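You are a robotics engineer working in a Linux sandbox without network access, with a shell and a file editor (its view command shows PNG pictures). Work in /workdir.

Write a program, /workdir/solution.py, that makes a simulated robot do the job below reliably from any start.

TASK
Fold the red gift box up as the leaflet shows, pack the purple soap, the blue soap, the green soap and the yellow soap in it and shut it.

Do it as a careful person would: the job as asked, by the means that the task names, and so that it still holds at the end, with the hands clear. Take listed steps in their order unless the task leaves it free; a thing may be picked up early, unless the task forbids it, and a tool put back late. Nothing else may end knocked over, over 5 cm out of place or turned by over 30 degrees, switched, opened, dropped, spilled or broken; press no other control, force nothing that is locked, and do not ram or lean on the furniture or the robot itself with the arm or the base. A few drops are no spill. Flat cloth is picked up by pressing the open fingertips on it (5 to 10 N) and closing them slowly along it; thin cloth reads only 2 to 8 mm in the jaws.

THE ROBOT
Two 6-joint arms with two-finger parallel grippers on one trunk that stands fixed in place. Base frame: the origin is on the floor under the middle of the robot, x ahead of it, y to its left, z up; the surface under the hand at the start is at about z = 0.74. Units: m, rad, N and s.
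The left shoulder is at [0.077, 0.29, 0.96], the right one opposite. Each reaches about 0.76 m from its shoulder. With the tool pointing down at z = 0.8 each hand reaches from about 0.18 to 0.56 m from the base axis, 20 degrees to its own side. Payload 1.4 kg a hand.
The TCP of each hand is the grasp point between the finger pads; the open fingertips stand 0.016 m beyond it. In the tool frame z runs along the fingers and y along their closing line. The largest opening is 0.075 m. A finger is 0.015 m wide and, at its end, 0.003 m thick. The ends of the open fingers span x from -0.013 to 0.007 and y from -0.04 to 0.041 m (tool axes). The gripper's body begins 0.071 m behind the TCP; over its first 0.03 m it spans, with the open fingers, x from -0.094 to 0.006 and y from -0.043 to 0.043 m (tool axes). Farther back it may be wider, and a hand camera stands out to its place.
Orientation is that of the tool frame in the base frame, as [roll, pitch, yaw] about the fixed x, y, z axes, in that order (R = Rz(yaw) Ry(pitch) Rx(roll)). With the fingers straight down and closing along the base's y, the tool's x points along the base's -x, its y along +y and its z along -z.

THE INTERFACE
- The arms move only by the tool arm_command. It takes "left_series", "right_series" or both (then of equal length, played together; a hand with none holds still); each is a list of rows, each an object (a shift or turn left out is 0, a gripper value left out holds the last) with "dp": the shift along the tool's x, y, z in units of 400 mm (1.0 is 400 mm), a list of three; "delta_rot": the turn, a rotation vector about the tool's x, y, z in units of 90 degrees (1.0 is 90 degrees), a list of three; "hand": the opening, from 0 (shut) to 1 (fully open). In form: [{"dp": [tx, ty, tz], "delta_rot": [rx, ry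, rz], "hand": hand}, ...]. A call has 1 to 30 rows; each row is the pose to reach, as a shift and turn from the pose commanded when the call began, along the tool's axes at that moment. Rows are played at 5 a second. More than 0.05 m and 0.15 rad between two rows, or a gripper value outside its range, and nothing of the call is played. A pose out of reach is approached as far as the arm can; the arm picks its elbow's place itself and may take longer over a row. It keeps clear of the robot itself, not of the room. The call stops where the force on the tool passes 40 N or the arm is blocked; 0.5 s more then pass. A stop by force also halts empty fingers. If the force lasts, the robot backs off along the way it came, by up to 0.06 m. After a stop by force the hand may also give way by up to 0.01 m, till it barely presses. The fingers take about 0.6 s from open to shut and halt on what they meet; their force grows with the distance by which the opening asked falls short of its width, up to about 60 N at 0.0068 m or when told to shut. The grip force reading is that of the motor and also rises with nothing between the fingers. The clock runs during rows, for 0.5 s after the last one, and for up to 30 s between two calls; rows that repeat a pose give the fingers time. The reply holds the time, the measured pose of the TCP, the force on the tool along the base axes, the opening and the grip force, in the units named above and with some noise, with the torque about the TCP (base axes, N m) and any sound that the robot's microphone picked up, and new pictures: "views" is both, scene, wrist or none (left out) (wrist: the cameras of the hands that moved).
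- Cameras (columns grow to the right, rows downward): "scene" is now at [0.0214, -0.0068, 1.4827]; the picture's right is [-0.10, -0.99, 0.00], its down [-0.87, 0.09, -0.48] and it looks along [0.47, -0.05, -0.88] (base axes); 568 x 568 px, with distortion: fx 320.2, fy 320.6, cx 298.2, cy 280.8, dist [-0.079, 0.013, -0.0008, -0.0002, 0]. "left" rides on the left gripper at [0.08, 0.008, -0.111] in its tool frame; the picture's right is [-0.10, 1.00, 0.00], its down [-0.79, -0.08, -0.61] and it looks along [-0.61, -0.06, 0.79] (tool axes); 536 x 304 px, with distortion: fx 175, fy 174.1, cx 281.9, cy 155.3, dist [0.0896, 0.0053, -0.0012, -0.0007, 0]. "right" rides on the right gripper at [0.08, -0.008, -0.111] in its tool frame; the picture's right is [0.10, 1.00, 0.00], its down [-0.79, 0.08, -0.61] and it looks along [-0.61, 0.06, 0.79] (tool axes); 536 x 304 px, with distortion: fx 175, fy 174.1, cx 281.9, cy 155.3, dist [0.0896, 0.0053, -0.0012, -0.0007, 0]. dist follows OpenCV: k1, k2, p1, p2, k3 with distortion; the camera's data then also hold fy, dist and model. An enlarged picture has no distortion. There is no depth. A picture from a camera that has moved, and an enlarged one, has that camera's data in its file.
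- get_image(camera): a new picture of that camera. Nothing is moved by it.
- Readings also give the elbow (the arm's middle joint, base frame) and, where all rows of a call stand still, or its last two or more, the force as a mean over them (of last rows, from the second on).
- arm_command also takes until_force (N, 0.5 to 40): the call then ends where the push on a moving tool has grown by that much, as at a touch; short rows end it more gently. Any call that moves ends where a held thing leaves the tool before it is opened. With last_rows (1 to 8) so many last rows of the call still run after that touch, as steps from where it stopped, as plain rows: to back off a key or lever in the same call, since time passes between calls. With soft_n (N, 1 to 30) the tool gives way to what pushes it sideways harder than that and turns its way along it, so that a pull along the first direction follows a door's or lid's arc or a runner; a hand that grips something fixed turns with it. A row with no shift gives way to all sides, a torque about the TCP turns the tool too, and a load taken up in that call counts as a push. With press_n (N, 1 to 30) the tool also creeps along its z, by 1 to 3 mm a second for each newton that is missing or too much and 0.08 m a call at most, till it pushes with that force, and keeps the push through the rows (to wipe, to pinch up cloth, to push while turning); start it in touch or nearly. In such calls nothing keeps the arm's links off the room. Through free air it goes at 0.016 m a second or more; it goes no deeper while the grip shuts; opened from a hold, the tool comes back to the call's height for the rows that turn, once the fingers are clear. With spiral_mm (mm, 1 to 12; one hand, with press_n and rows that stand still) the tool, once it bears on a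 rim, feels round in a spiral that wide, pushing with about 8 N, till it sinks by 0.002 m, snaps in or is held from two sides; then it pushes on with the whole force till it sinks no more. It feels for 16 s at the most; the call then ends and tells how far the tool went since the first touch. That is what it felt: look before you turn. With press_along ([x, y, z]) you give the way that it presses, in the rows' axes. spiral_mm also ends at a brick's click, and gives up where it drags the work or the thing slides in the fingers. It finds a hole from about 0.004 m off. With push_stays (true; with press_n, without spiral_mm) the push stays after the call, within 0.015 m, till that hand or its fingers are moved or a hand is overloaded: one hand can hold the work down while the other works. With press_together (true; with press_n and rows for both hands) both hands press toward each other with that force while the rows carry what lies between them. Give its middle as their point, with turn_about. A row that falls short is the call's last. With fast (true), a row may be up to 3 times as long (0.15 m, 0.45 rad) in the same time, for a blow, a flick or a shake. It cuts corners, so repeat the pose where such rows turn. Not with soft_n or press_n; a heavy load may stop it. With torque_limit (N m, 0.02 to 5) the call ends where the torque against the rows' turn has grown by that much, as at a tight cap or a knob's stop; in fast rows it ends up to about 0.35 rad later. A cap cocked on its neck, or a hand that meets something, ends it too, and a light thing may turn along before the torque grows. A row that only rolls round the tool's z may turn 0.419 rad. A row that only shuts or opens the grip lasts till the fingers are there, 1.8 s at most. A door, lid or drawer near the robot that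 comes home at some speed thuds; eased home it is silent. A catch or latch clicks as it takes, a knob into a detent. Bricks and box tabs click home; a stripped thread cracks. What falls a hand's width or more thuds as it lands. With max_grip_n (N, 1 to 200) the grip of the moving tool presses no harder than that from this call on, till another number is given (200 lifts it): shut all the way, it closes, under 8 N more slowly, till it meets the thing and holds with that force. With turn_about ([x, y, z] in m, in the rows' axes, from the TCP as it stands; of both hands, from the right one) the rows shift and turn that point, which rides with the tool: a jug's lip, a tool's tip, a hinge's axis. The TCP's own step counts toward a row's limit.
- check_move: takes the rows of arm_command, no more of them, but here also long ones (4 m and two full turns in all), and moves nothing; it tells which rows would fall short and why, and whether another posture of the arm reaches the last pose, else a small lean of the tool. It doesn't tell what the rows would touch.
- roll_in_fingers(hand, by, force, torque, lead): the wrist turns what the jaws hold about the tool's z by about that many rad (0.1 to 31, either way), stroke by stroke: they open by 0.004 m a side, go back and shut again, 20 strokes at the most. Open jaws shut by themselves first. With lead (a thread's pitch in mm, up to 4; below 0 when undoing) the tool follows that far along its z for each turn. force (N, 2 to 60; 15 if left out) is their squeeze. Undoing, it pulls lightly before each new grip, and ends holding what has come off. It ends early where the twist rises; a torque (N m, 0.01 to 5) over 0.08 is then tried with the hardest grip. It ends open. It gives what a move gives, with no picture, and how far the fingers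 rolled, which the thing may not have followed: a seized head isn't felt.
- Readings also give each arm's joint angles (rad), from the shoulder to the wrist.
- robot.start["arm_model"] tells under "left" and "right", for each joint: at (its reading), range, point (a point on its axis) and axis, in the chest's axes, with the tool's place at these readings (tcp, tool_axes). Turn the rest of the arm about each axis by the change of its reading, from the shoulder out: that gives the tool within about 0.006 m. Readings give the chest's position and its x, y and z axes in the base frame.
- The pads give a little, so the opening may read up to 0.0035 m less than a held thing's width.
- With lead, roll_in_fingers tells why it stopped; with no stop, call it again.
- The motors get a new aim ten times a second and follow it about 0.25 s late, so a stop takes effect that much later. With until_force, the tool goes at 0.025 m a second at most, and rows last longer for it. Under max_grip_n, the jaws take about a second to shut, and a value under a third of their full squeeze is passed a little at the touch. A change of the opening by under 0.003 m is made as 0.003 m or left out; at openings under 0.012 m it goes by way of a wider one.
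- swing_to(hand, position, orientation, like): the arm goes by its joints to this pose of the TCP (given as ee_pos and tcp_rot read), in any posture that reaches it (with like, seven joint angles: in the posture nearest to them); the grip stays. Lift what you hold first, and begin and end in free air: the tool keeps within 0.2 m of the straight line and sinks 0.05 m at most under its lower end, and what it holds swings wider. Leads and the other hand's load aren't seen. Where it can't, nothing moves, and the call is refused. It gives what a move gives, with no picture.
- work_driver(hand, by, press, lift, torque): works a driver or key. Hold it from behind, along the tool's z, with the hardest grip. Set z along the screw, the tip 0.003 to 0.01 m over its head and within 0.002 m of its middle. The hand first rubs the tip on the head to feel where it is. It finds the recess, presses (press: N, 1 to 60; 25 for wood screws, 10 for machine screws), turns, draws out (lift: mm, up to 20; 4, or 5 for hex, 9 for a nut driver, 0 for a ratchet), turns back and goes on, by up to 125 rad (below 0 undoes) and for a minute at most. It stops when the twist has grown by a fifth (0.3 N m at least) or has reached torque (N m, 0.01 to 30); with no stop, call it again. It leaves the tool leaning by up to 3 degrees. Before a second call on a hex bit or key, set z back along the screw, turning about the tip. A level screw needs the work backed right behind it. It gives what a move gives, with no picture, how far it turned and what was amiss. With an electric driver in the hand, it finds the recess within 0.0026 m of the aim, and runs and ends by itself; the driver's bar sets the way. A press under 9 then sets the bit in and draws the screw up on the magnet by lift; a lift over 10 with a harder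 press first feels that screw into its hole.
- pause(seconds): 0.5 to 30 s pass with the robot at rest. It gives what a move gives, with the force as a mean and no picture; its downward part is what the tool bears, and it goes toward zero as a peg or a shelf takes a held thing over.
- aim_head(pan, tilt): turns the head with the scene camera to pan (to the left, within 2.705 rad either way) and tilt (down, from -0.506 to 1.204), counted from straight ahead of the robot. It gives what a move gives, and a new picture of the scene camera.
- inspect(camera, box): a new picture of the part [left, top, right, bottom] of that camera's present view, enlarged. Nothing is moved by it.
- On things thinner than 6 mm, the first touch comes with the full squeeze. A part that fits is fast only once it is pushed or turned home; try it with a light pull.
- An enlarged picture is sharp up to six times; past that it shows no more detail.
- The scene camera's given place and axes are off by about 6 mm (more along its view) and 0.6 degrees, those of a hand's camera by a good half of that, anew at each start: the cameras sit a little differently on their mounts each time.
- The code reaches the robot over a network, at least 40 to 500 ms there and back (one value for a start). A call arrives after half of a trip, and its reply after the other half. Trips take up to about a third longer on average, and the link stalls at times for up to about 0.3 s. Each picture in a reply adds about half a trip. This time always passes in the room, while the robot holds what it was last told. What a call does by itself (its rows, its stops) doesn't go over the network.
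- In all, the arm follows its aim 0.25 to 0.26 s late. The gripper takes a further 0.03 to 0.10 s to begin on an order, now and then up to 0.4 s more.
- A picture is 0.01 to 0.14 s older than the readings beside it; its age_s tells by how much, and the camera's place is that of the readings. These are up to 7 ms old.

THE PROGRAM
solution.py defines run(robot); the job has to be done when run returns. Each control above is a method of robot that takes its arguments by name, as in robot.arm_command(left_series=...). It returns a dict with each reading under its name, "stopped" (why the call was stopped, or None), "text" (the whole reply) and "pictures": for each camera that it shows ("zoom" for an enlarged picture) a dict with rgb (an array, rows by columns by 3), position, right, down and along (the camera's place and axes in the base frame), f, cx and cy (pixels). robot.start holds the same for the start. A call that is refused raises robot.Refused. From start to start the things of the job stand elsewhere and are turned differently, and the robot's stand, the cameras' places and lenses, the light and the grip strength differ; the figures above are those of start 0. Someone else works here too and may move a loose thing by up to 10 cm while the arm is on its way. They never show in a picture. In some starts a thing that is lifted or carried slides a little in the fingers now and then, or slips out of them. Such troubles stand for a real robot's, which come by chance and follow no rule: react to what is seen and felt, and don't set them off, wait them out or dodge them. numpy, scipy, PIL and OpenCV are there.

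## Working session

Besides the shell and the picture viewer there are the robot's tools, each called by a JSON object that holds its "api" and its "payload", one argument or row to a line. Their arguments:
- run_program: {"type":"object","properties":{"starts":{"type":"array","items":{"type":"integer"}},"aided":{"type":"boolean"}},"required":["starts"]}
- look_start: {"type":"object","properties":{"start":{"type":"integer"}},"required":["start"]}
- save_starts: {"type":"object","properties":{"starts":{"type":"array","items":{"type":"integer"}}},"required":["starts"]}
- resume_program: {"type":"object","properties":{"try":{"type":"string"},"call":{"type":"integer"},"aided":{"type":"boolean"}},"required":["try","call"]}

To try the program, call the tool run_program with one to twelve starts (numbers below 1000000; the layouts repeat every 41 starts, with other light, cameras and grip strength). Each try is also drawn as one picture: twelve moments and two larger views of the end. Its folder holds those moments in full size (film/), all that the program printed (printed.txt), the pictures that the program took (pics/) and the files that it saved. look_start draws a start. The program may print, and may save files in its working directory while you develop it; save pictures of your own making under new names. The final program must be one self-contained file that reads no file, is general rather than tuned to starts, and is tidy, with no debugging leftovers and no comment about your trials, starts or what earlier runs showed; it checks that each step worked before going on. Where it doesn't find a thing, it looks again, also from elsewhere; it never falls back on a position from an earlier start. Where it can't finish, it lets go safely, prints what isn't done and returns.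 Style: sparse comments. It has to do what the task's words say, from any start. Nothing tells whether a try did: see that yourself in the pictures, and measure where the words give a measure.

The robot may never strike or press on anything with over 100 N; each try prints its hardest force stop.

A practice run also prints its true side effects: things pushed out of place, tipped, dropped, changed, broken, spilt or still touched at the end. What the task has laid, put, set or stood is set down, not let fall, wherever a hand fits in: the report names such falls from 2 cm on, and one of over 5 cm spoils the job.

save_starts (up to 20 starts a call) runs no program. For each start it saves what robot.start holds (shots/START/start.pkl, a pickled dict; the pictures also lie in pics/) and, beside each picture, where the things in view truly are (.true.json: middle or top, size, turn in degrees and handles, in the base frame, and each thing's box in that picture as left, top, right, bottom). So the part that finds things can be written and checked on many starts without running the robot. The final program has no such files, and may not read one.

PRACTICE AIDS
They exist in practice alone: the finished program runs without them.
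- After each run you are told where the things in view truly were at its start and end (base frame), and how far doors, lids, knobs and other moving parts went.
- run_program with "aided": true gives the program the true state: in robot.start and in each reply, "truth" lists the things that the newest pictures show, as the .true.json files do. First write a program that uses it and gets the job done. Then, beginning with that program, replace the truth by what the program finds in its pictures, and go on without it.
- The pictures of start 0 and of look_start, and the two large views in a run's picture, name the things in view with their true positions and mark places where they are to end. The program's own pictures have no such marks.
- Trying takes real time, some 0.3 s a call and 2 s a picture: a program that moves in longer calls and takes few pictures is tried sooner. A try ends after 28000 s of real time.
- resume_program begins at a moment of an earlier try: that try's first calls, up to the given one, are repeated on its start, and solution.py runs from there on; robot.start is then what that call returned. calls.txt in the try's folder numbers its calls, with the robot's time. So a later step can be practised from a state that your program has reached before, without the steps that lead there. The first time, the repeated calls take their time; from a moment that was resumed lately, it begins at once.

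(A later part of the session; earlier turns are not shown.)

```bash
cd /workdir; cat src/a_math.py src/b_arm.py src/c_box.py
```

```text
import cv2
import numpy as np
from scipy.ndimage import map_coordinates
from scipy.optimize import least_squares
from scipy.spatial.transform import Rotation

MM, DEG = 0.001, np.pi / 180
EX, EY, UP = np.eye(3)
TABLE = 0.74


class Failed(Exception):
    pass


def unit(v):
    v = np.asarray(v, float)
    return v / np.linalg.norm(v, axis=-1, keepdims=True)


def dot(a, b):
    return (a * b).sum(-1)


def turn(w):
    return Rotation.from_rotvec(w).as_matrix()


def rotvec(R):
    return Rotation.from_matrix(R[..., :3, :3]).as_rotvec()


def pose(p=(0, 0, 0), R=np.eye(3)):
    p, R = np.asarray(p, float), np.asarray(R, float)
    T = np.zeros(np.broadcast_shapes(p.shape[:-1], R.shape[:-2]) + (4, 4))
    T[..., :3, :3], T[..., :3, 3], T[..., 3, 3] = R, p, 1
    return T


def inv(T):
    R = np.swapaxes(T[..., :3, :3], -1, -2)
    return pose(-(R @ T[..., :3, 3:])[..., 0], R)


def apply(T, P):
    return np.asarray(P, float) @ T[:3, :3].T + T[:3, 3]


def shifted(T, d):
    return pose(T[..., :3, 3] + d, T[..., :3, :3])


def backed(T, d):
    return shifted(T, -d * T[..., :3, 2])


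def frame(z, x):
    z = unit(z)
    x = unit(x - z * dot(np.asarray(x, float), z)[..., None])
    return np.stack([x, np.cross(z, x), z + 0 * x], -1)


def gap(A, B):
    """Shift and turn (world axes) that lead from A to B."""
    return np.r_[B[:3, 3] - A[:3, 3], rotvec(B[:3, :3] @ A[:3, :3].T)]


def nudged(T, d):
    return pose(T[:3, 3] + d[:3], turn(d[3:]) @ T[:3, :3])


def between(A, B, step=0.04, swing=0.13):
    d = gap(A, B)
    n = max(1, int(np.ceil(max(np.linalg.norm(d[:3]) / step, np.linalg.norm(d[3:]) / swing))))
    return [nudged(A, d * i / n) for i in range(1, n + 1)]


def wrap(a, period=2 * np.pi):
    return (a + period / 2) % period - period / 2


# A hand's pose is that of the point between its fingertips.
SIDE = {"left": 1.0, "right": -1.0}
OTHER = {"left": "right", "right": "left"}
TIP = pose([-0.003, 0, 0.016])
WRIST = np.array([-0.0408, 0, -0.1824])
LOW = np.array([-2.583, -1.536, 0.035, -1.536, 0.035, -2.059])
HIGH = np.array([3.019, 2.059, 3.054, 1.536, 3.107, 2.059])
UPPER, FORE, NECK, KINK, JAWS = 0.264, 0.2522, 0.074, 0.2402, 0.075

# Spheres (x, y, z, radius) that fill a finger and the rest of the hand.
FINGER = MM * np.array([
    [5, 1.5, -2, 2], [-5, 1.5, -2, 2], [5, 3, -15, 3], [-6, 3, -15, 3], [-18, 3, -15, 3], [3, 6, -30, 6],
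    [-14, 5, -30, 5], [-31, 5, -30, 5], [0, 11, -48, 9], [-25, 10, -48, 9], [-48, 8, -48, 8],
    [-2, 16, -66, 11], [-30, 16, -66, 11], [-58, 14, -66, 11], [-80, 12, -75, 11]])
PALM = MM * np.array([[x, y, -100, 18] for x in (-6, -41, -76) for y in (-28, 0, 28)]
                     + [[-41, 0, -135, 36], [83, 0, -127, 17], [55, 0, -135, 8], [28, 0, -140, 8]])
LINK_RADII = MM * np.array([40, 36, 30, 36, 46, 38, 38, 40, 42, 48, 44, 44, 44, 60])
N_FINGERS = 2 * len(FINGER)
N_HAND = N_FINGERS + len(PALM)
RADII = np.r_[FINGER[:, 3], FINGER[:, 3], PALM[:, 3], LINK_RADII]


def links(hand, q):
    """The hand's pose and the places of shoulder, elbow, fourth joint and wrist."""
    s = SIDE[hand]
    q = np.asarray(q, float)
    a, b, c, d, e, f = (q[..., i, None] for i in range(6))
    out = np.cos(a) * EX - s * np.sin(a) * EY
    across = np.cross(UP, out)

    def bent(angle):
        return out * np.sin(angle) + UP * np.cos(angle)

    shoulder = [0.06, 0.3 * s, 0.96] + 0.02 * out
    elbow = shoulder + UPPER * bent(b)
    fourth = elbow + FORE * bent(b + c - KINK)
    u = bent(b + c + d)
    wrist = fourth + NECK * u
    z = u * np.sin(e) - s * across * np.cos(e)
    x = np.cross(across, u)
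    x = x * np.cos(f) - s * np.cross(z, x) * np.sin(f)
    R = np.stack([x, np.cross(z, x), z], -1)
    return pose(wrist - R @ WRIST, R), shoulder, elbow, fourth, wrist


def joints(hand, T):
    """Joint angles for a pose, and how far (rad) they stay from their limits."""
    s = SIDE[hand]
    R = T[..., :3, :3]
    d = T[..., :3, 3] + R @ WRIST - [0.06, 0.3 * s, 0.96]
    out = unit(d * [1, 1, 0])
    across, x, z = np.cross(UP, out), R[..., 0], R[..., 2]
    pitch = np.arctan2(dot(z, out), z[..., 2]) % (2 * np.pi)
    u = out * np.sin(pitch)[..., None] + UP * np.cos(pitch)[..., None]
    x0 = np.cross(across, u)
    e = d - NECK * u - 0.02 * out
    reach = np.linalg.norm(e, axis=-1)
    bend = np.arccos(np.clip((reach ** 2 - UPPER ** 2 - FORE ** 2) / (2 * UPPER * FORE), -1, 1))
    second = np.arctan2(dot(e, out), e[..., 2]) - np.arctan2(FORE * np.sin(bend), UPPER + FORE * np.cos(bend))
    q = np.stack([-s * np.arctan2(out[..., 1], out[..., 0]), second, bend + KINK, pitch - second - bend - KINK,
                  np.pi / 2 + s * np.arcsin(np.clip(dot(z, across), -1, 1)),
                  -s * np.arctan2(dot(np.cross(x0, x), z), dot(x0, x))], -1)
    room = np.minimum(q - LOW, HIGH - q - [0, 0, 0, 0, 0.2, 0]).min(-1)
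    return q, np.minimum(np.minimum(room, q[..., 4] - 0.25), (UPPER + FORE - reach) * 8)


def spheres(hand, q, opening):
    T, shoulder, elbow, fourth, wrist = links(hand, q)
    finger = FINGER[:, :3] + [0, opening / 2, 0]
    P = np.r_[finger, finger * [1, -1, 1], PALM[:, :3]] @ np.swapaxes(T[..., :3, :3], -1, -2) + T[..., None, :3, 3]
    motor = unit(np.cross(wrist - fourth, np.cross(UP, shoulder - [0.06, 0.3 * SIDE[hand], 0])))
    arm = [wrist + 0.078 * motor, wrist + 0.04 * motor, wrist, (wrist + fourth) / 2]
    arm += [fourth + (elbow - fourth) * t for t in (0, 0.2, 0.4, 0.6, 0.8)]
    arm += [elbow + (shoulder - elbow) * t for t in (0, 0.25, 0.5, 0.75, 1)]
    return np.concatenate([P, np.stack(arm, -2)], -2)


class Arm:
    """Where an arm truly is for its readings; learnt from what its camera sees."""
    SPREAD = np.r_[0.02, 0.02, 0.02, 0.05, 0.04, 0.04, [0.003] * 3, [0.007] * 3, 0.008, 0.008, 0.003]

    def __init__(self, hand, start):
        self.hand = hand
        self.errors = np.zeros(len(self.SPREAD))
        self.mount = inv(self.read(start)) @ camera_pose(start["pictures"][hand])
        self.views = []

    def read(self, reply):
        R = Rotation.from_euler("xyz", reply[self.hand + "_tcp_rot"]).as_matrix()
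        return pose(reply[self.hand + "_ee_pos"], R) @ TIP

    def slack(self, q, errors):
        pitch = q[..., 1:4].sum(-1, keepdims=True)
        return errors[:6] + np.sin(pitch) * [0, 0, 0.003, 0.012, 0, 0]

    def true(self, T, errors=None):
        errors = self.errors if errors is None else errors
        q = joints(self.hand, T)[0]
        off = T[..., :3, 3] - links(self.hand, q)[0][..., :3, 3]
        return shifted(links(self.hand, q + self.slack(q, errors))[0], errors[12:15] + off)

    def solve(self, T):
        q, room = joints(self.hand, shifted(T, -self.errors[12:15]))
        asked = q - self.slack(q, self.errors)
        return q, np.minimum(room, np.minimum(asked - LOW, HIGH - asked).min(-1))

    def order(self, T):
        q = self.solve(T)[0]
        return links(self.hand, q - self.slack(q, self.errors))[0]

    def at(self, q):
        return shifted(links(self.hand, q)[0], self.errors[12:15])

    def camera(self, T, errors=None):
        errors = self.errors if errors is None else errors
        return self.true(T, errors) @ nudged(self.mount, errors[6:12])

    def learn(self, reading, seen):
        self.views.append((reading, seen))
        readings, seen = (np.array(v) for v in zip(*self.views))
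        tip = inv(self.mount)

        def misfit(errors):
            A, B = self.camera(readings, errors) @ tip, seen @ tip
            turned = rotvec(A[:, :3, :3] @ np.swapaxes(B[:, :3, :3], 1, 2))
            return np.r_[(A - B)[:, :3, 3].ravel() / 0.0013, turned.ravel() / 0.005, errors / self.SPREAD]

        self.errors = least_squares(misfit, self.errors, loss="soft_l1", f_scale=2, x_scale=self.SPREAD).x


# The blank in mm: x to its right side, y to the lid. Each panel has a parent, the middle of its crease,
# the way from there to its free edge, and an outline.
def mirrored(half):
    return half + [(-x, y) for x, y in half[::-1]]


PANELS = {
    "base": (None, (0, 0), (1, 0), mirrored([(91.5, -86.5), (91.5, 86.5)])),
    "front": ("base", (0, -86.5), (0, -1), mirrored([(91.5, -86.5), (91.5, -134.6)])),
    "rim": ("front", (0, -134.6), (0, -1), mirrored([(88.5, -134.6), (88.5, -141.4)])),
    "inner": ("rim", (0, -141.4), (0, -1),
              mirrored([(88.5, -141.4), (85.5, -186), (68, -186), (66, -189), (34, -189), (32, -186)])),
    "back": ("base", (0, 86.5), (0, 1), mirrored([(91.5, 86.5), (91.5, 134.5)])),
    "lid": ("back", (0, 134.5), (0, 1), mirrored([(87, 134.5), (87, 297.7)])),
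    "flap": ("lid", (0, 297.7), (0, 1), mirrored([(82, 297.7), (71, 336.5)]))}
for _mark, _s in (("+", 1), ("-", -1)):
    for _name, _parent, _crease, _way, _outline in (
            ("side", "base", (91.5, 0), (1, 0), [(91.5, -83.2), (139.7, -83.2), (139.7, 83.2), (91.5, 83.2)]),
            ("front ear", "side" + _mark, (116, -83.2), (0, -1),
             [(94.5, -83.2), (94.5, -141.7), (129, -141.7), (138, -123), (138, -83.2)]),
            ("back ear", "side" + _mark, (116, 83.2), (0, 1),
             [(94.5, 83.2), (94.5, 137.3), (128, 137.3), (138, 119), (138, 83.2)]),
            ("wing", "lid", (87, 216), (1, 0),
             [(87, 141), (96, 146), (106, 153), (116, 166), (127, 184), (127, 276), (87, 290)])):
        PANELS[_name + _mark] = (_parent, (_s * _crease[0], _crease[1]), (_s * _way[0], _way[1]),
                                 [(_s * x, y) for x, y in _outline])
HALF_CARD = 1.5 * MM
FLAT, OUTLINE, EXTENT = {}, {}, {}
for _name, (_parent, _crease, _way, _outline) in PANELS.items():
    FLAT[_name] = pose(MM * np.r_[_crease, 0], frame(UP, np.r_[_way, 0.0]))
    _P = apply(inv(FLAT[_name]), MM * np.c_[_outline, np.zeros(len(_outline))])
    OUTLINE[_name] = _P if np.cross(_P, np.roll(_P, -1, 0))[:, 2].sum() > 0 else _P[::-1]
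    EXTENT[_name] = pose((_P.max(0) + _P.min(0)) / 2), (_P.max(0) - _P.min(0)) / 2 + HALF_CARD * UP
CREASES = [name for name in PANELS if name != "base"]
JOINT = {name: inv(FLAT[PANELS[name][0]]) @ FLAT[name] for name in CREASES}


def hinge(degrees):
    c, s = np.cos(degrees * DEG), np.sin(degrees * DEG)
    return np.array([[c, 0, -s, 0], [0, 1, 0, 0], [s, 0, c, 0], [0, 0, 0, 1]])


def lying(x, y, yaw):
    return pose([x, y, TABLE + HALF_CARD], turn([0, 0, yaw]))


class Box:
    """The base's pose and each crease's angle in degrees."""

    def __init__(self, T, angles=None):
        self.T = T
        self.angles = dict(angles or dict.fromkeys(CREASES, 0.0))

    def but(self, angles=(), T=None):
        return Box(self.T if T is None else T, {**self.angles, **dict(angles)})

    def frames(self):
        F = {"base": self.T}
        for name in CREASES:
            F[name] = F[PANELS[name][0]] @ JOINT[name] @ hinge(self.angles[name])
        return F

    def point(self, x, y, z):
        return apply(self.T, MM * np.array([x, y, z - 1.5]))

    def way(self, x, y, z):
        return self.T[:3, :3] @ unit([x, y, z])

    def blocks(self, without=()):
        return [(F @ EXTENT[name][0], EXTENT[name][1]) for name, F in self.frames().items() if name not in without]

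    def corners(self):
        return np.concatenate([apply(F, OUTLINE[name]) for name, F in self.frames().items()])

    @property
    def yaw(self):
        return np.arctan2(self.T[1, 0], self.T[0, 0])
```

```bash
cd /workdir; cat src/d_room.py src/e_camera.py src/g_rig.py; cat dev/x0.py
```

```text
SOAP = MM * np.array([68, 44, 21])
ROBOT_BLOCKS = [(pose([0.054, 0, 0.815]), np.array([0.114, 0.41, 0.042])),
                (pose([0, 0, 0.8]), np.array([0.045, 0.045, 0.75]))]
ROBOT_BLOCKS += [(pose([0.06, y, 0.9]), np.array([0.05, 0.05, 0.06])) for y in (-0.3, 0.3)]


def distances(P, blocks):
    """Signed distance of each point to the nearest block."""
    near = np.full(P.shape[:-1], 1.0)
    for T, half in blocks:
        d = np.abs((P - T[:3, 3]) @ T[:3, :3]) - half
        near = np.minimum(near, np.linalg.norm(np.maximum(d, 0), axis=-1) + np.minimum(d.max(-1), 0))
    return near


def apart(P, radii, Q, others):
    d = dot(P, P)[..., None] + dot(Q, Q)[..., None, :] - 2 * P @ np.swapaxes(Q, -1, -2)
    return (np.sqrt(np.maximum(d, 0)) - radii[:, None] - others).min((-1, -2))


class Room:
    """What the arms have to keep clear of. The edge's x axis points onto the table."""

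    def __init__(self):
        self.edge = None
        self.leaflet = []
        self.soaps = {}

    def depth(self, P):
        return apply(inv(self.edge), P)[..., 0]

    def table(self):
        if self.edge is None:
            return pose([0, 0, TABLE - 0.1]), np.array([2, 2, 0.1])
        return self.edge @ pose([1, 0, -0.05]), np.array([1, 2, 0.05])

    def clearance(self, hand, q, opening, box=None, other=None, without=(), touching=False):
        """Room to spare in each posture. With touching, the fingertips may meet box, soaps and table."""
        P = spheres(hand, q, opening)
        things = [self.table()] + (box.blocks(without) if box else [])
        things += [(T, SOAP / 2) for name, T in self.soaps.items() if name not in without]
        spare = distances(P, things) - RADII
        spare[..., N_FINGERS:] -= 0.006
        if touching:
            ends = np.flatnonzero(np.tile(FINGER[:, 2] > -0.02, 2))
            spare[..., ends] = 1
        spare = np.minimum(spare, distances(P, self.leaflet) - RADII - 0.015).min(-1)
        spare = np.minimum(spare, (distances(P[..., :-4, :], ROBOT_BLOCKS) - RADII[:-4] - 0.006).min(-1))
        spare = np.minimum(spare, apart(P[..., :N_HAND, :], RADII[:N_HAND], P[..., -7:, :], RADII[-7:]) - 0.005)
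        if other is not None:
            spare = np.minimum(spare, apart(P, RADII, other, RADII) - 0.008)
        return spare


def find_way(start, goal, spare, margin, rng):
    """A list of postures from start to goal between which nothing is in the way, or None."""
    margin = min(margin, spare(np.array([start, goal])).min() - 0.001)

    def free(a, b):
        steps = int(np.abs((b - a) * [1, 1, 0.7, 0.6, 0.5, 0.3]).max() / 0.02) + 2
        return (spare(np.linspace(a, b, steps)) > margin).all()

    low = np.maximum(np.minimum(start, goal) - 0.7, LOW + 0.1)
    high = np.minimum(np.maximum(start, goal) + 0.7, HIGH - 0.1)
    low[2], low[4], high[4] = max(low[2], 0.6), max(low[4], 0.35), min(high[4], 2.8)
    if free(start, goal):
        return [start, goal]
    trees = [[[start]], [[goal]]]
    for attempt in range(500):
        mine, theirs = trees[attempt % 2], trees[1 - attempt % 2]
        aim = rng.uniform(low, high)
        way = min(mine, key=lambda w: np.linalg.norm(w[-1] - aim))
        aim = way[-1] + (aim - way[-1]) * min(1, rng.uniform(0.2, 0.8) / np.linalg.norm(aim - way[-1]))
        if not free(way[-1], aim):
            continue
        mine.append(way + [aim])
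        back = min(theirs, key=lambda w: np.linalg.norm(w[-1] - aim))
        if free(aim, back[-1]):
            way = (way + [aim] + back[::-1])[::-1 if attempt % 2 else 1]
            short = way[:1]
            while len(way) > 1:
                way = way[next(i for i in range(len(way) - 1, 0, -1) if i == 1 or free(way[0], way[i])):]
                short.append(way[0])
            return short
    return None


def camera_pose(picture):
    R = Rotation.from_matrix(np.c_[picture["right"], picture["down"], picture["along"]]).as_matrix()
    return pose(picture["position"], R)


class View:
    """A picture with the pose that its camera is believed to have."""

    def __init__(self, picture, T, white=None):
        self.T = T
        self.f = np.array([picture["f"], picture.get("fy", picture["f"])])
        self.centre = np.array([picture["cx"], picture["cy"]])
        self.dist = np.zeros(5) if picture.get("dist") is None else np.array(picture["dist"], float)
        self.rgb = cv2.GaussianBlur(picture["rgb"].astype(np.float32), (0, 0), 0.7) + 4
        self.size = np.array(self.rgb.shape[1::-1])
        self.white = self.neutral() if white is None else white
        self.rgb /= self.white

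    def neutral(self):
        """The colour of the walls and the floor, which are grey."""
        pixels = self.rgb[::4, ::4].reshape(-1, 3)
        pixels = pixels[(pixels.sum(1) > np.percentile(pixels.sum(1), 50)) & (pixels.max(1) < 254)]
        tint = np.log(pixels / pixels[:, 1:2])
        middle = np.median(tint, 0)
        return np.exp(np.median(tint[np.abs(tint - middle).max(1) < 0.08], 0)).astype(np.float32)

    def project(self, P, T=None):
        T = self.T if T is None else T
        local = (np.asarray(P, float) - T[:3, 3]) @ T[:3, :3]
        x, y = np.moveaxis(local[..., :2] / np.maximum(local[..., 2:], 1e-3), -1, 0)
        k1, k2, p1, p2, k3 = self.dist
        r2 = np.minimum(x * x + y * y, 4)
        s = 1 + r2 * (k1 + r2 * (k2 + r2 * k3))
        return np.stack([x * s + 2 * p1 * x * y + p2 * (r2 + 2 * x * x),
                         y * s + p1 * (r2 + 2 * y * y) + 2 * p2 * x * y], -1) * self.f + self.centre

    def on_plane(self, pixels, z):
        xy = (np.asarray(pixels, float).reshape(-1, 1, 2) - self.centre) / self.f
        xy = cv2.undistortPoints(xy, np.eye(3), self.dist)[:, 0]
        rays = np.c_[xy, np.ones(len(xy))] @ self.T[:3, :3].T
        return self.T[:3, 3] + rays * ((z - self.T[2, 3]) / np.minimum(rays[:, 2:], -1e-3))

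    def inside(self, pixels, border=2):
        return ((pixels > border) & (pixels < self.size - 1 - border)).all(-1)

    def sample(self, pixels):
        where = [pixels[..., 1], pixels[..., 0]]
        return np.stack([map_coordinates(self.rgb[..., i], where, order=1, mode="nearest") for i in range(3)], -1)


STIFFNESS = np.array([280, 320, 260, 13.5, 13, 10.0])


def jacobian(hand, q):
    T = links(hand, q + np.r_[np.zeros((1, 6)), 1e-5 * np.eye(6)])[0]
    return np.array([gap(T[0], t) for t in T[1:]]).T / 1e-5


class Rig:
    """Moves the hands to true poses and keeps them clear of the room."""

    def __init__(self, robot):
        self.robot, self.reply = robot, robot.start
        self.arm = {hand: Arm(hand, robot.start) for hand in SIDE}
        self.asked = {hand: self.arm[hand].read(robot.start) for hand in SIDE}
        self.opening = {hand: robot.start[hand + "_opening"] for hand in SIDE}
        self.room, self.box = Room(), None
        self.rng = np.random.default_rng(0)

    def call(self, name, **arguments):
        reply = getattr(self.robot, name)(**arguments)
        if "left_ee_pos" in reply:
            self.reply = reply
        return reply

    def where(self, hand):
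        return self.arm[hand].true(self.arm[hand].read(self.reply))

    def aim(self, hand):
        return self.arm[hand].true(self.asked[hand])

    def posture(self, hand):
        return self.arm[hand].solve(self.where(hand))[0]

    def width(self, hand):
        return self.reply[hand + "_opening"]

    def body(self, hand):
        return spheres(hand, self.posture(hand), self.width(hand))

    def balls(self):
        return np.concatenate([np.c_[self.body(hand), RADII] for hand in SIDE])

    def loaded(self, hand, T, force, torque=(0, 0, 0)):
        """The pose to ask for so that the soft arm, standing at T, exerts this force and torque."""
        q = self.arm[hand].solve(T)[0]
        return self.arm[hand].at(q + jacobian(hand, q).T @ np.r_[force, torque] / STIFFNESS)

    def rows(self, hand, steps):
        start, out = self.asked[hand] @ inv(TIP), []
        for T, opening in steps:
            step = inv(start) @ T @ inv(TIP)
            out.append({"dp": (step[:3, 3] / 0.4).tolist(), "delta_rot": (rotvec(step) / (np.pi / 2)).tolist(),
                        "hand": float(np.clip(opening / JAWS, 0, 1))})
        return out

    def play(self, paths, **options):
        """Plays lists of poses, or of (pose, opening), for one hand or both. Tells whether all went through."""
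        steps = {hand: [(self.asked[hand], self.opening[hand])] for hand in paths}
        for row in zip(*paths.values()):
            goals = {hand: item if isinstance(item, tuple) else (item, steps[hand][-1][1])
                     for hand, item in zip(paths, row)}
            ways = {hand: gap(steps[hand][-1][0], self.arm[hand].order(T)) for hand, (T, _) in goals.items()}
            n = int(max(max(np.linalg.norm(d[:3]) / 0.046, np.linalg.norm(d[3:]) / 0.145) for d in ways.values())) + 1
            for hand, d in ways.items():
                steps[hand] += [(nudged(steps[hand][-1][0], d * (i + 1) / n), goals[hand][1]) for i in range(n)]
        for first in range(1, max(map(len, steps.values())), 30):
            part = {hand: steps[hand][first:first + 30] for hand in paths}
            reply = self.call("arm_command", **{h + "_series": self.rows(h, part[h]) for h in paths}, **options)
            cut = reply["stopped"] or "out of reach" in reply["text"] or "now the measured" in reply["text"]
            for hand in paths:
                self.asked[hand], self.opening[hand] = part[hand][-1]
                if cut:
                    self.asked[hand] = self.arm[hand].read(reply)
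            if cut:
                return False
        return True

    def move(self, hand, T, opening=None, step=0.04, rest=0, **options):
        opening = self.opening[hand] if opening is None else opening
        path = between(self.aim(hand), T, step, min(step * 5, 0.14)) + [T] * rest
        return self.play({hand: [(T, opening) for T in path]}, **options)

    def merit(self, hand, poses, opening, box=None, other="there", without=(), touching=False):
        """Millimetres of room to spare for each pose; near a joint's limit it counts as less."""
        q, room = self.arm[hand].solve(poses)
        merit = room * 80
        able = merit > 0
        other = self.body(OTHER[hand]) if isinstance(other, str) else other
        spare = self.room.clearance(hand, q[able], opening, box or self.box, other, without, touching)
        merit[able] = np.minimum(merit[able], spare / MM)
        return merit

    def travel(self, hand, T, opening=None, **options):
        opening = self.opening[hand] if opening is None else opening
        arm, other = self.arm[hand], self.body(OTHER[hand])
        widest = max(opening, self.width(hand))
        start, goal = arm.solve(self.aim(hand))[0], arm.solve(T)[0]
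        for margin in (0.02, 0.008, 0.0):
            way = find_way(start, goal, lambda q: self.room.clearance(hand, q, widest, self.box, other), margin, self.rng)
            if way:
                break
        else:
            raise Failed(f"there is no clear way for the {hand} hand")
        path = []
        for a, b in zip(way, way[1:]):
            poses = arm.at(np.linspace(a, b, 80))
            last = poses[0]
            for this, following in zip(poses, poses[1:]):
                d = gap(last, following)
                if np.linalg.norm(d[:3]) > 0.045 or np.linalg.norm(d[3:]) > 0.14:
                    path.append(this)
                    last = this
            path.append(poses[-1])
        return self.play({hand: [(T, opening) for T in path]}, **options)

    def look(self, camera):
        picture = self.call("get_image", camera=camera)["pictures"][camera]
        return picture


import pickle,base64,json
np.set_printoptions(precision=3,suppress=True,linewidth=200)
NAMES={'right side':'side+','left side':'side-','right front ear':'front ear+','left front ear':'front ear-','right back ear':'back ear+','left back ear':'back ear-','front wall':'front','wall top':'rim','inner wall':'inner','back wall':'back','lid':'lid','right lid wing':'wing+','left lid wing':'wing-','lid flap':'flap'}
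class Dev(Rig):
    strict=True
    def __init__(s,robot):
        if STATE:
            for h in SIDE: robot.start.setdefault('pictures',{}).setdefault(h,dict(position=[0,0,0],right=[1,0,0],down=[0,1,0],along=[0,0,1]))
        super().__init__(robot); Dev.last=s; s.n=0; s.log=[]; s.truth={}; s.base=None
        if STATE:
            d=pickle.loads(base64.b64decode(STATE)); s.n=d['n']; s.asked=d['asked']; s.opening=d['opening']; s.extra=d['extra']
            for h in SIDE: s.arm[h].__dict__.update(d['arm'][h])
            s.room.__dict__.update(d['room']); s.box=Box(*d['box']); s.base=d['base']
        else: s.extra={}
    def state(s): return pickle.dumps(dict(n=s.n,asked=s.asked,opening=s.opening,extra=s.extra,arm={h:s.arm[h].__dict__ for h in SIDE},room=s.room.__dict__,box=(s.box.T,s.box.angles),base=s.base))
    def mark(s,name):
        open(f'{name}.pkl','wb').write(s.state()); print('MARK',name,s.n); s.save()
    def save(s): pickle.dump(s.log,open('log.pkl','wb'))
    def call(s,name,**k):
        r=super().call(name,**k); s.n+=1
        more=[l for l in r['text'].split('\n') if not l.startswith(('left_','right_','chest','head pan','clock')) and 'joints allow' not in l and not l.startswith('stops so far')]
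        if more and name=='arm_command': print('  !',s.n,' | '.join(more)[:200])
        s.log.append({'n':s.n,'name':name,**{a:b for a,b in r.items() if a not in('pictures','truth')}})
        return r
    def play(s,paths,**k):
        ok=super().play(paths,**k); s.log[-1]['asked']=dict(s.asked); s.log[-1]['state']=s.state(); s.log[-1]['where']={h:s.where(h) for h in SIDE}
        if not ok and s.strict: raise Failed('cut')
        return ok
    def see(s,quiet=False,cam='scene',pose_too=True):
        r=s.call('get_image',camera=cam); T={t['name'][13:] or 'box':t for t in r['truth'] if t['name'].startswith('red')}
        s.pic=r['pictures'][cam]; s.truth=T
        for k,v in T.items():
            if k in NAMES: s.box.angles[NAMES[k]]=v['now']
        if 'box' in T and T['box']['tilt']<1 and pose_too:
            c=T['box']['centre']; B=lying(c[0],c[1],T['box']['yaw']*DEG); d=gap(s.box.T,B)
            if np.abs(d[:2]).max()>0.0012 or abs(d[5])>0.8*DEG or abs(d[2])>0.001 or np.abs(d[3:5]).max()>0.01: s.box.T=B
        s.log[-1]['state']=s.state()
        if not quiet: print('   ',s.n,{NAMES[k]:v['now'] for k,v in T.items() if k in NAMES and abs(v['now'])>0.7},[T['box'][k] for k in('centre','yaw','tilt')] if 'box' in T else '')
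        return T
    def sh(s,h,tag=''):
        B=s.box.T; W=inv(B)@s.where(h); e=gap(s.aim(h),s.where(h)); R=B[:3,:3].T
        print(s.n,tag,h[0],(W[:3,3]*1000+[0,0,1.5]).round(1),'e',(R@e[:3]*1000).round(0),(R@e[3:]/DEG).round(0),'F',(R@s.reply[h+'_force']).round(0),'o',round(s.width(h)*1000,1))
    def zoom(s,cam,p,half):
        c=s.call('get_image',camera=cam)['pictures'][cam]; v=View(c,camera_pose(c),np.ones(3)); u=v.project(p); W,H=v.size; hh=half*H/W
        x=np.clip(u[0],half,W-half); y=np.clip(u[1],hh,H-hh)
        return s.call('inspect',camera=cam,box=[int(x-half),int(y-hh),int(x+half),int(y+hh)])['pictures']['zoom']
    def park(s,h):
        P=np.array([[x,SIDE[h]*y,z] for x in(0.15,0.2,0.25,0.3) for y in(0.3,0.38,0.46) for z in(0.95,1.0,1.05)])
        T=pose(P,frame(-UP,-unit((P-[0.06,0.3*SIDE[h],0])*[1,1,0]))); m=np.minimum(s.merit(h,T,JAWS),25)+30*np.abs(P[:,1]); s.travel(h,T[np.argmax(m)])
    def calibrate(s,h,n):
        arm=s.arm[h]; N=1500; rng=s.rng
        p=np.array([s.box.point(*x) for x in rng.uniform([-100,-170,50],[130,200,150],(N,3))]); a=rng.uniform(0,6.3,N); t=rng.uniform(0,0.9,N); y=rng.uniform(0,6.3,N)
        T=pose(p,frame(np.c_[np.sin(t)*np.cos(a),np.sin(t)*np.sin(a),-np.cos(t)],np.c_[np.cos(y),np.sin(y),0*y])); T=T[s.merit(h,T,JAWS)>18]
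        pic=s.look(h); v=View(pic,None); rim=placed(stacked(s.box),RIM_PANEL,RIM_POINTS); keep=[]
        for X in T:
            u=v.project(rim,X@arm.mount); keep.append((v.inside(u)&~((u[:,1]>130)&(abs(u[:,0]-280)<140))).mean())
        T=T[np.array(keep)>0.4]; Q=arm.solve(T)[0]; ch=[int(np.argmin(np.abs(Q-s.posture(h)).max(1)))]
        while len(ch)<n: ch.append(int(np.argmax(np.min([np.linalg.norm((Q-Q[i])*[2,2,1,1,1,0.6],axis=1) for i in ch],0))))
        while ch:
            i=min(ch,key=lambda i:np.abs(Q[i]-s.posture(h)).max()); ch.remove(i); s.travel(h,T[i],JAWS); s.learn(h)
        print(h,(arm.errors[:6]/DEG).round(1),(arm.errors[6:9]*1000).round(1),(arm.errors[12:]*1000).round(1))
    def learn(s,h,keep=True):
        arm=s.arm[h]; pic=s.look(h); rd=arm.read(s.reply); v=View(pic,arm.camera(rd),s.extra['white'][h])
        C,doubt,m,n=fit_camera(v,s.box,s.balls(),1.0 if len(arm.views)<2 else 0.4); d=gap(v.T@inv(arm.mount),C@inv(arm.mount))
        print('  ',h[0],m,n,(s.box.T[:3,:3].T@d[:3]*1000).round(1),(s.box.T[:3,:3].T@d[3:]/DEG).round(1))
        if keep and m>0.7*n and m>50: arm.learn(rd,C)
        return d
    def begin(s,n=7):
        st=s.robot.start; c=st['pictures']['scene']; v=View(c,camera_pose(c)); s.box=Box(np.eye(4)); s.extra['white']={h:View(st['pictures'][h],None).white for h in SIDE}; s.extra['white']['scene']=v.white
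        b=[t for t in st['truth'] if t['name']=='red gift box'][0]; s.box.T=lying(*b['centre'][:2],b['yaw']*DEG)
        v.T=fit_camera(v,s.box,s.balls(),0.4)[0]; s.room.edge=find_edge(v,s.balls())
        s.room.leaflet=[(s.room.edge@pose([0.343,0,0],turn([0,34*DEG,0]))@pose([0.1,0,0.165]),np.array([0.1,0.6,0.165]))]
        for i,t in enumerate(t for t in st['truth'] if t['name']=='soap'): s.room.soaps[i]=pose(t['centre'],turn([0,0,t['yaw']*DEG]))
        for h in SIDE: s.park(h)
        for h in SIDE: s.calibrate(h,n); s.park(h)
def tool(p,z,x): return pose(p,frame(np.asarray(z,float),np.asarray(x,float)))

def guarded(f):
    def g(robot):
        try: f(robot)
        except Failed as e: print('FAILED',e)
        finally:
            if Dev.last: Dev.last.save()
    return g
Dev.last=None
```

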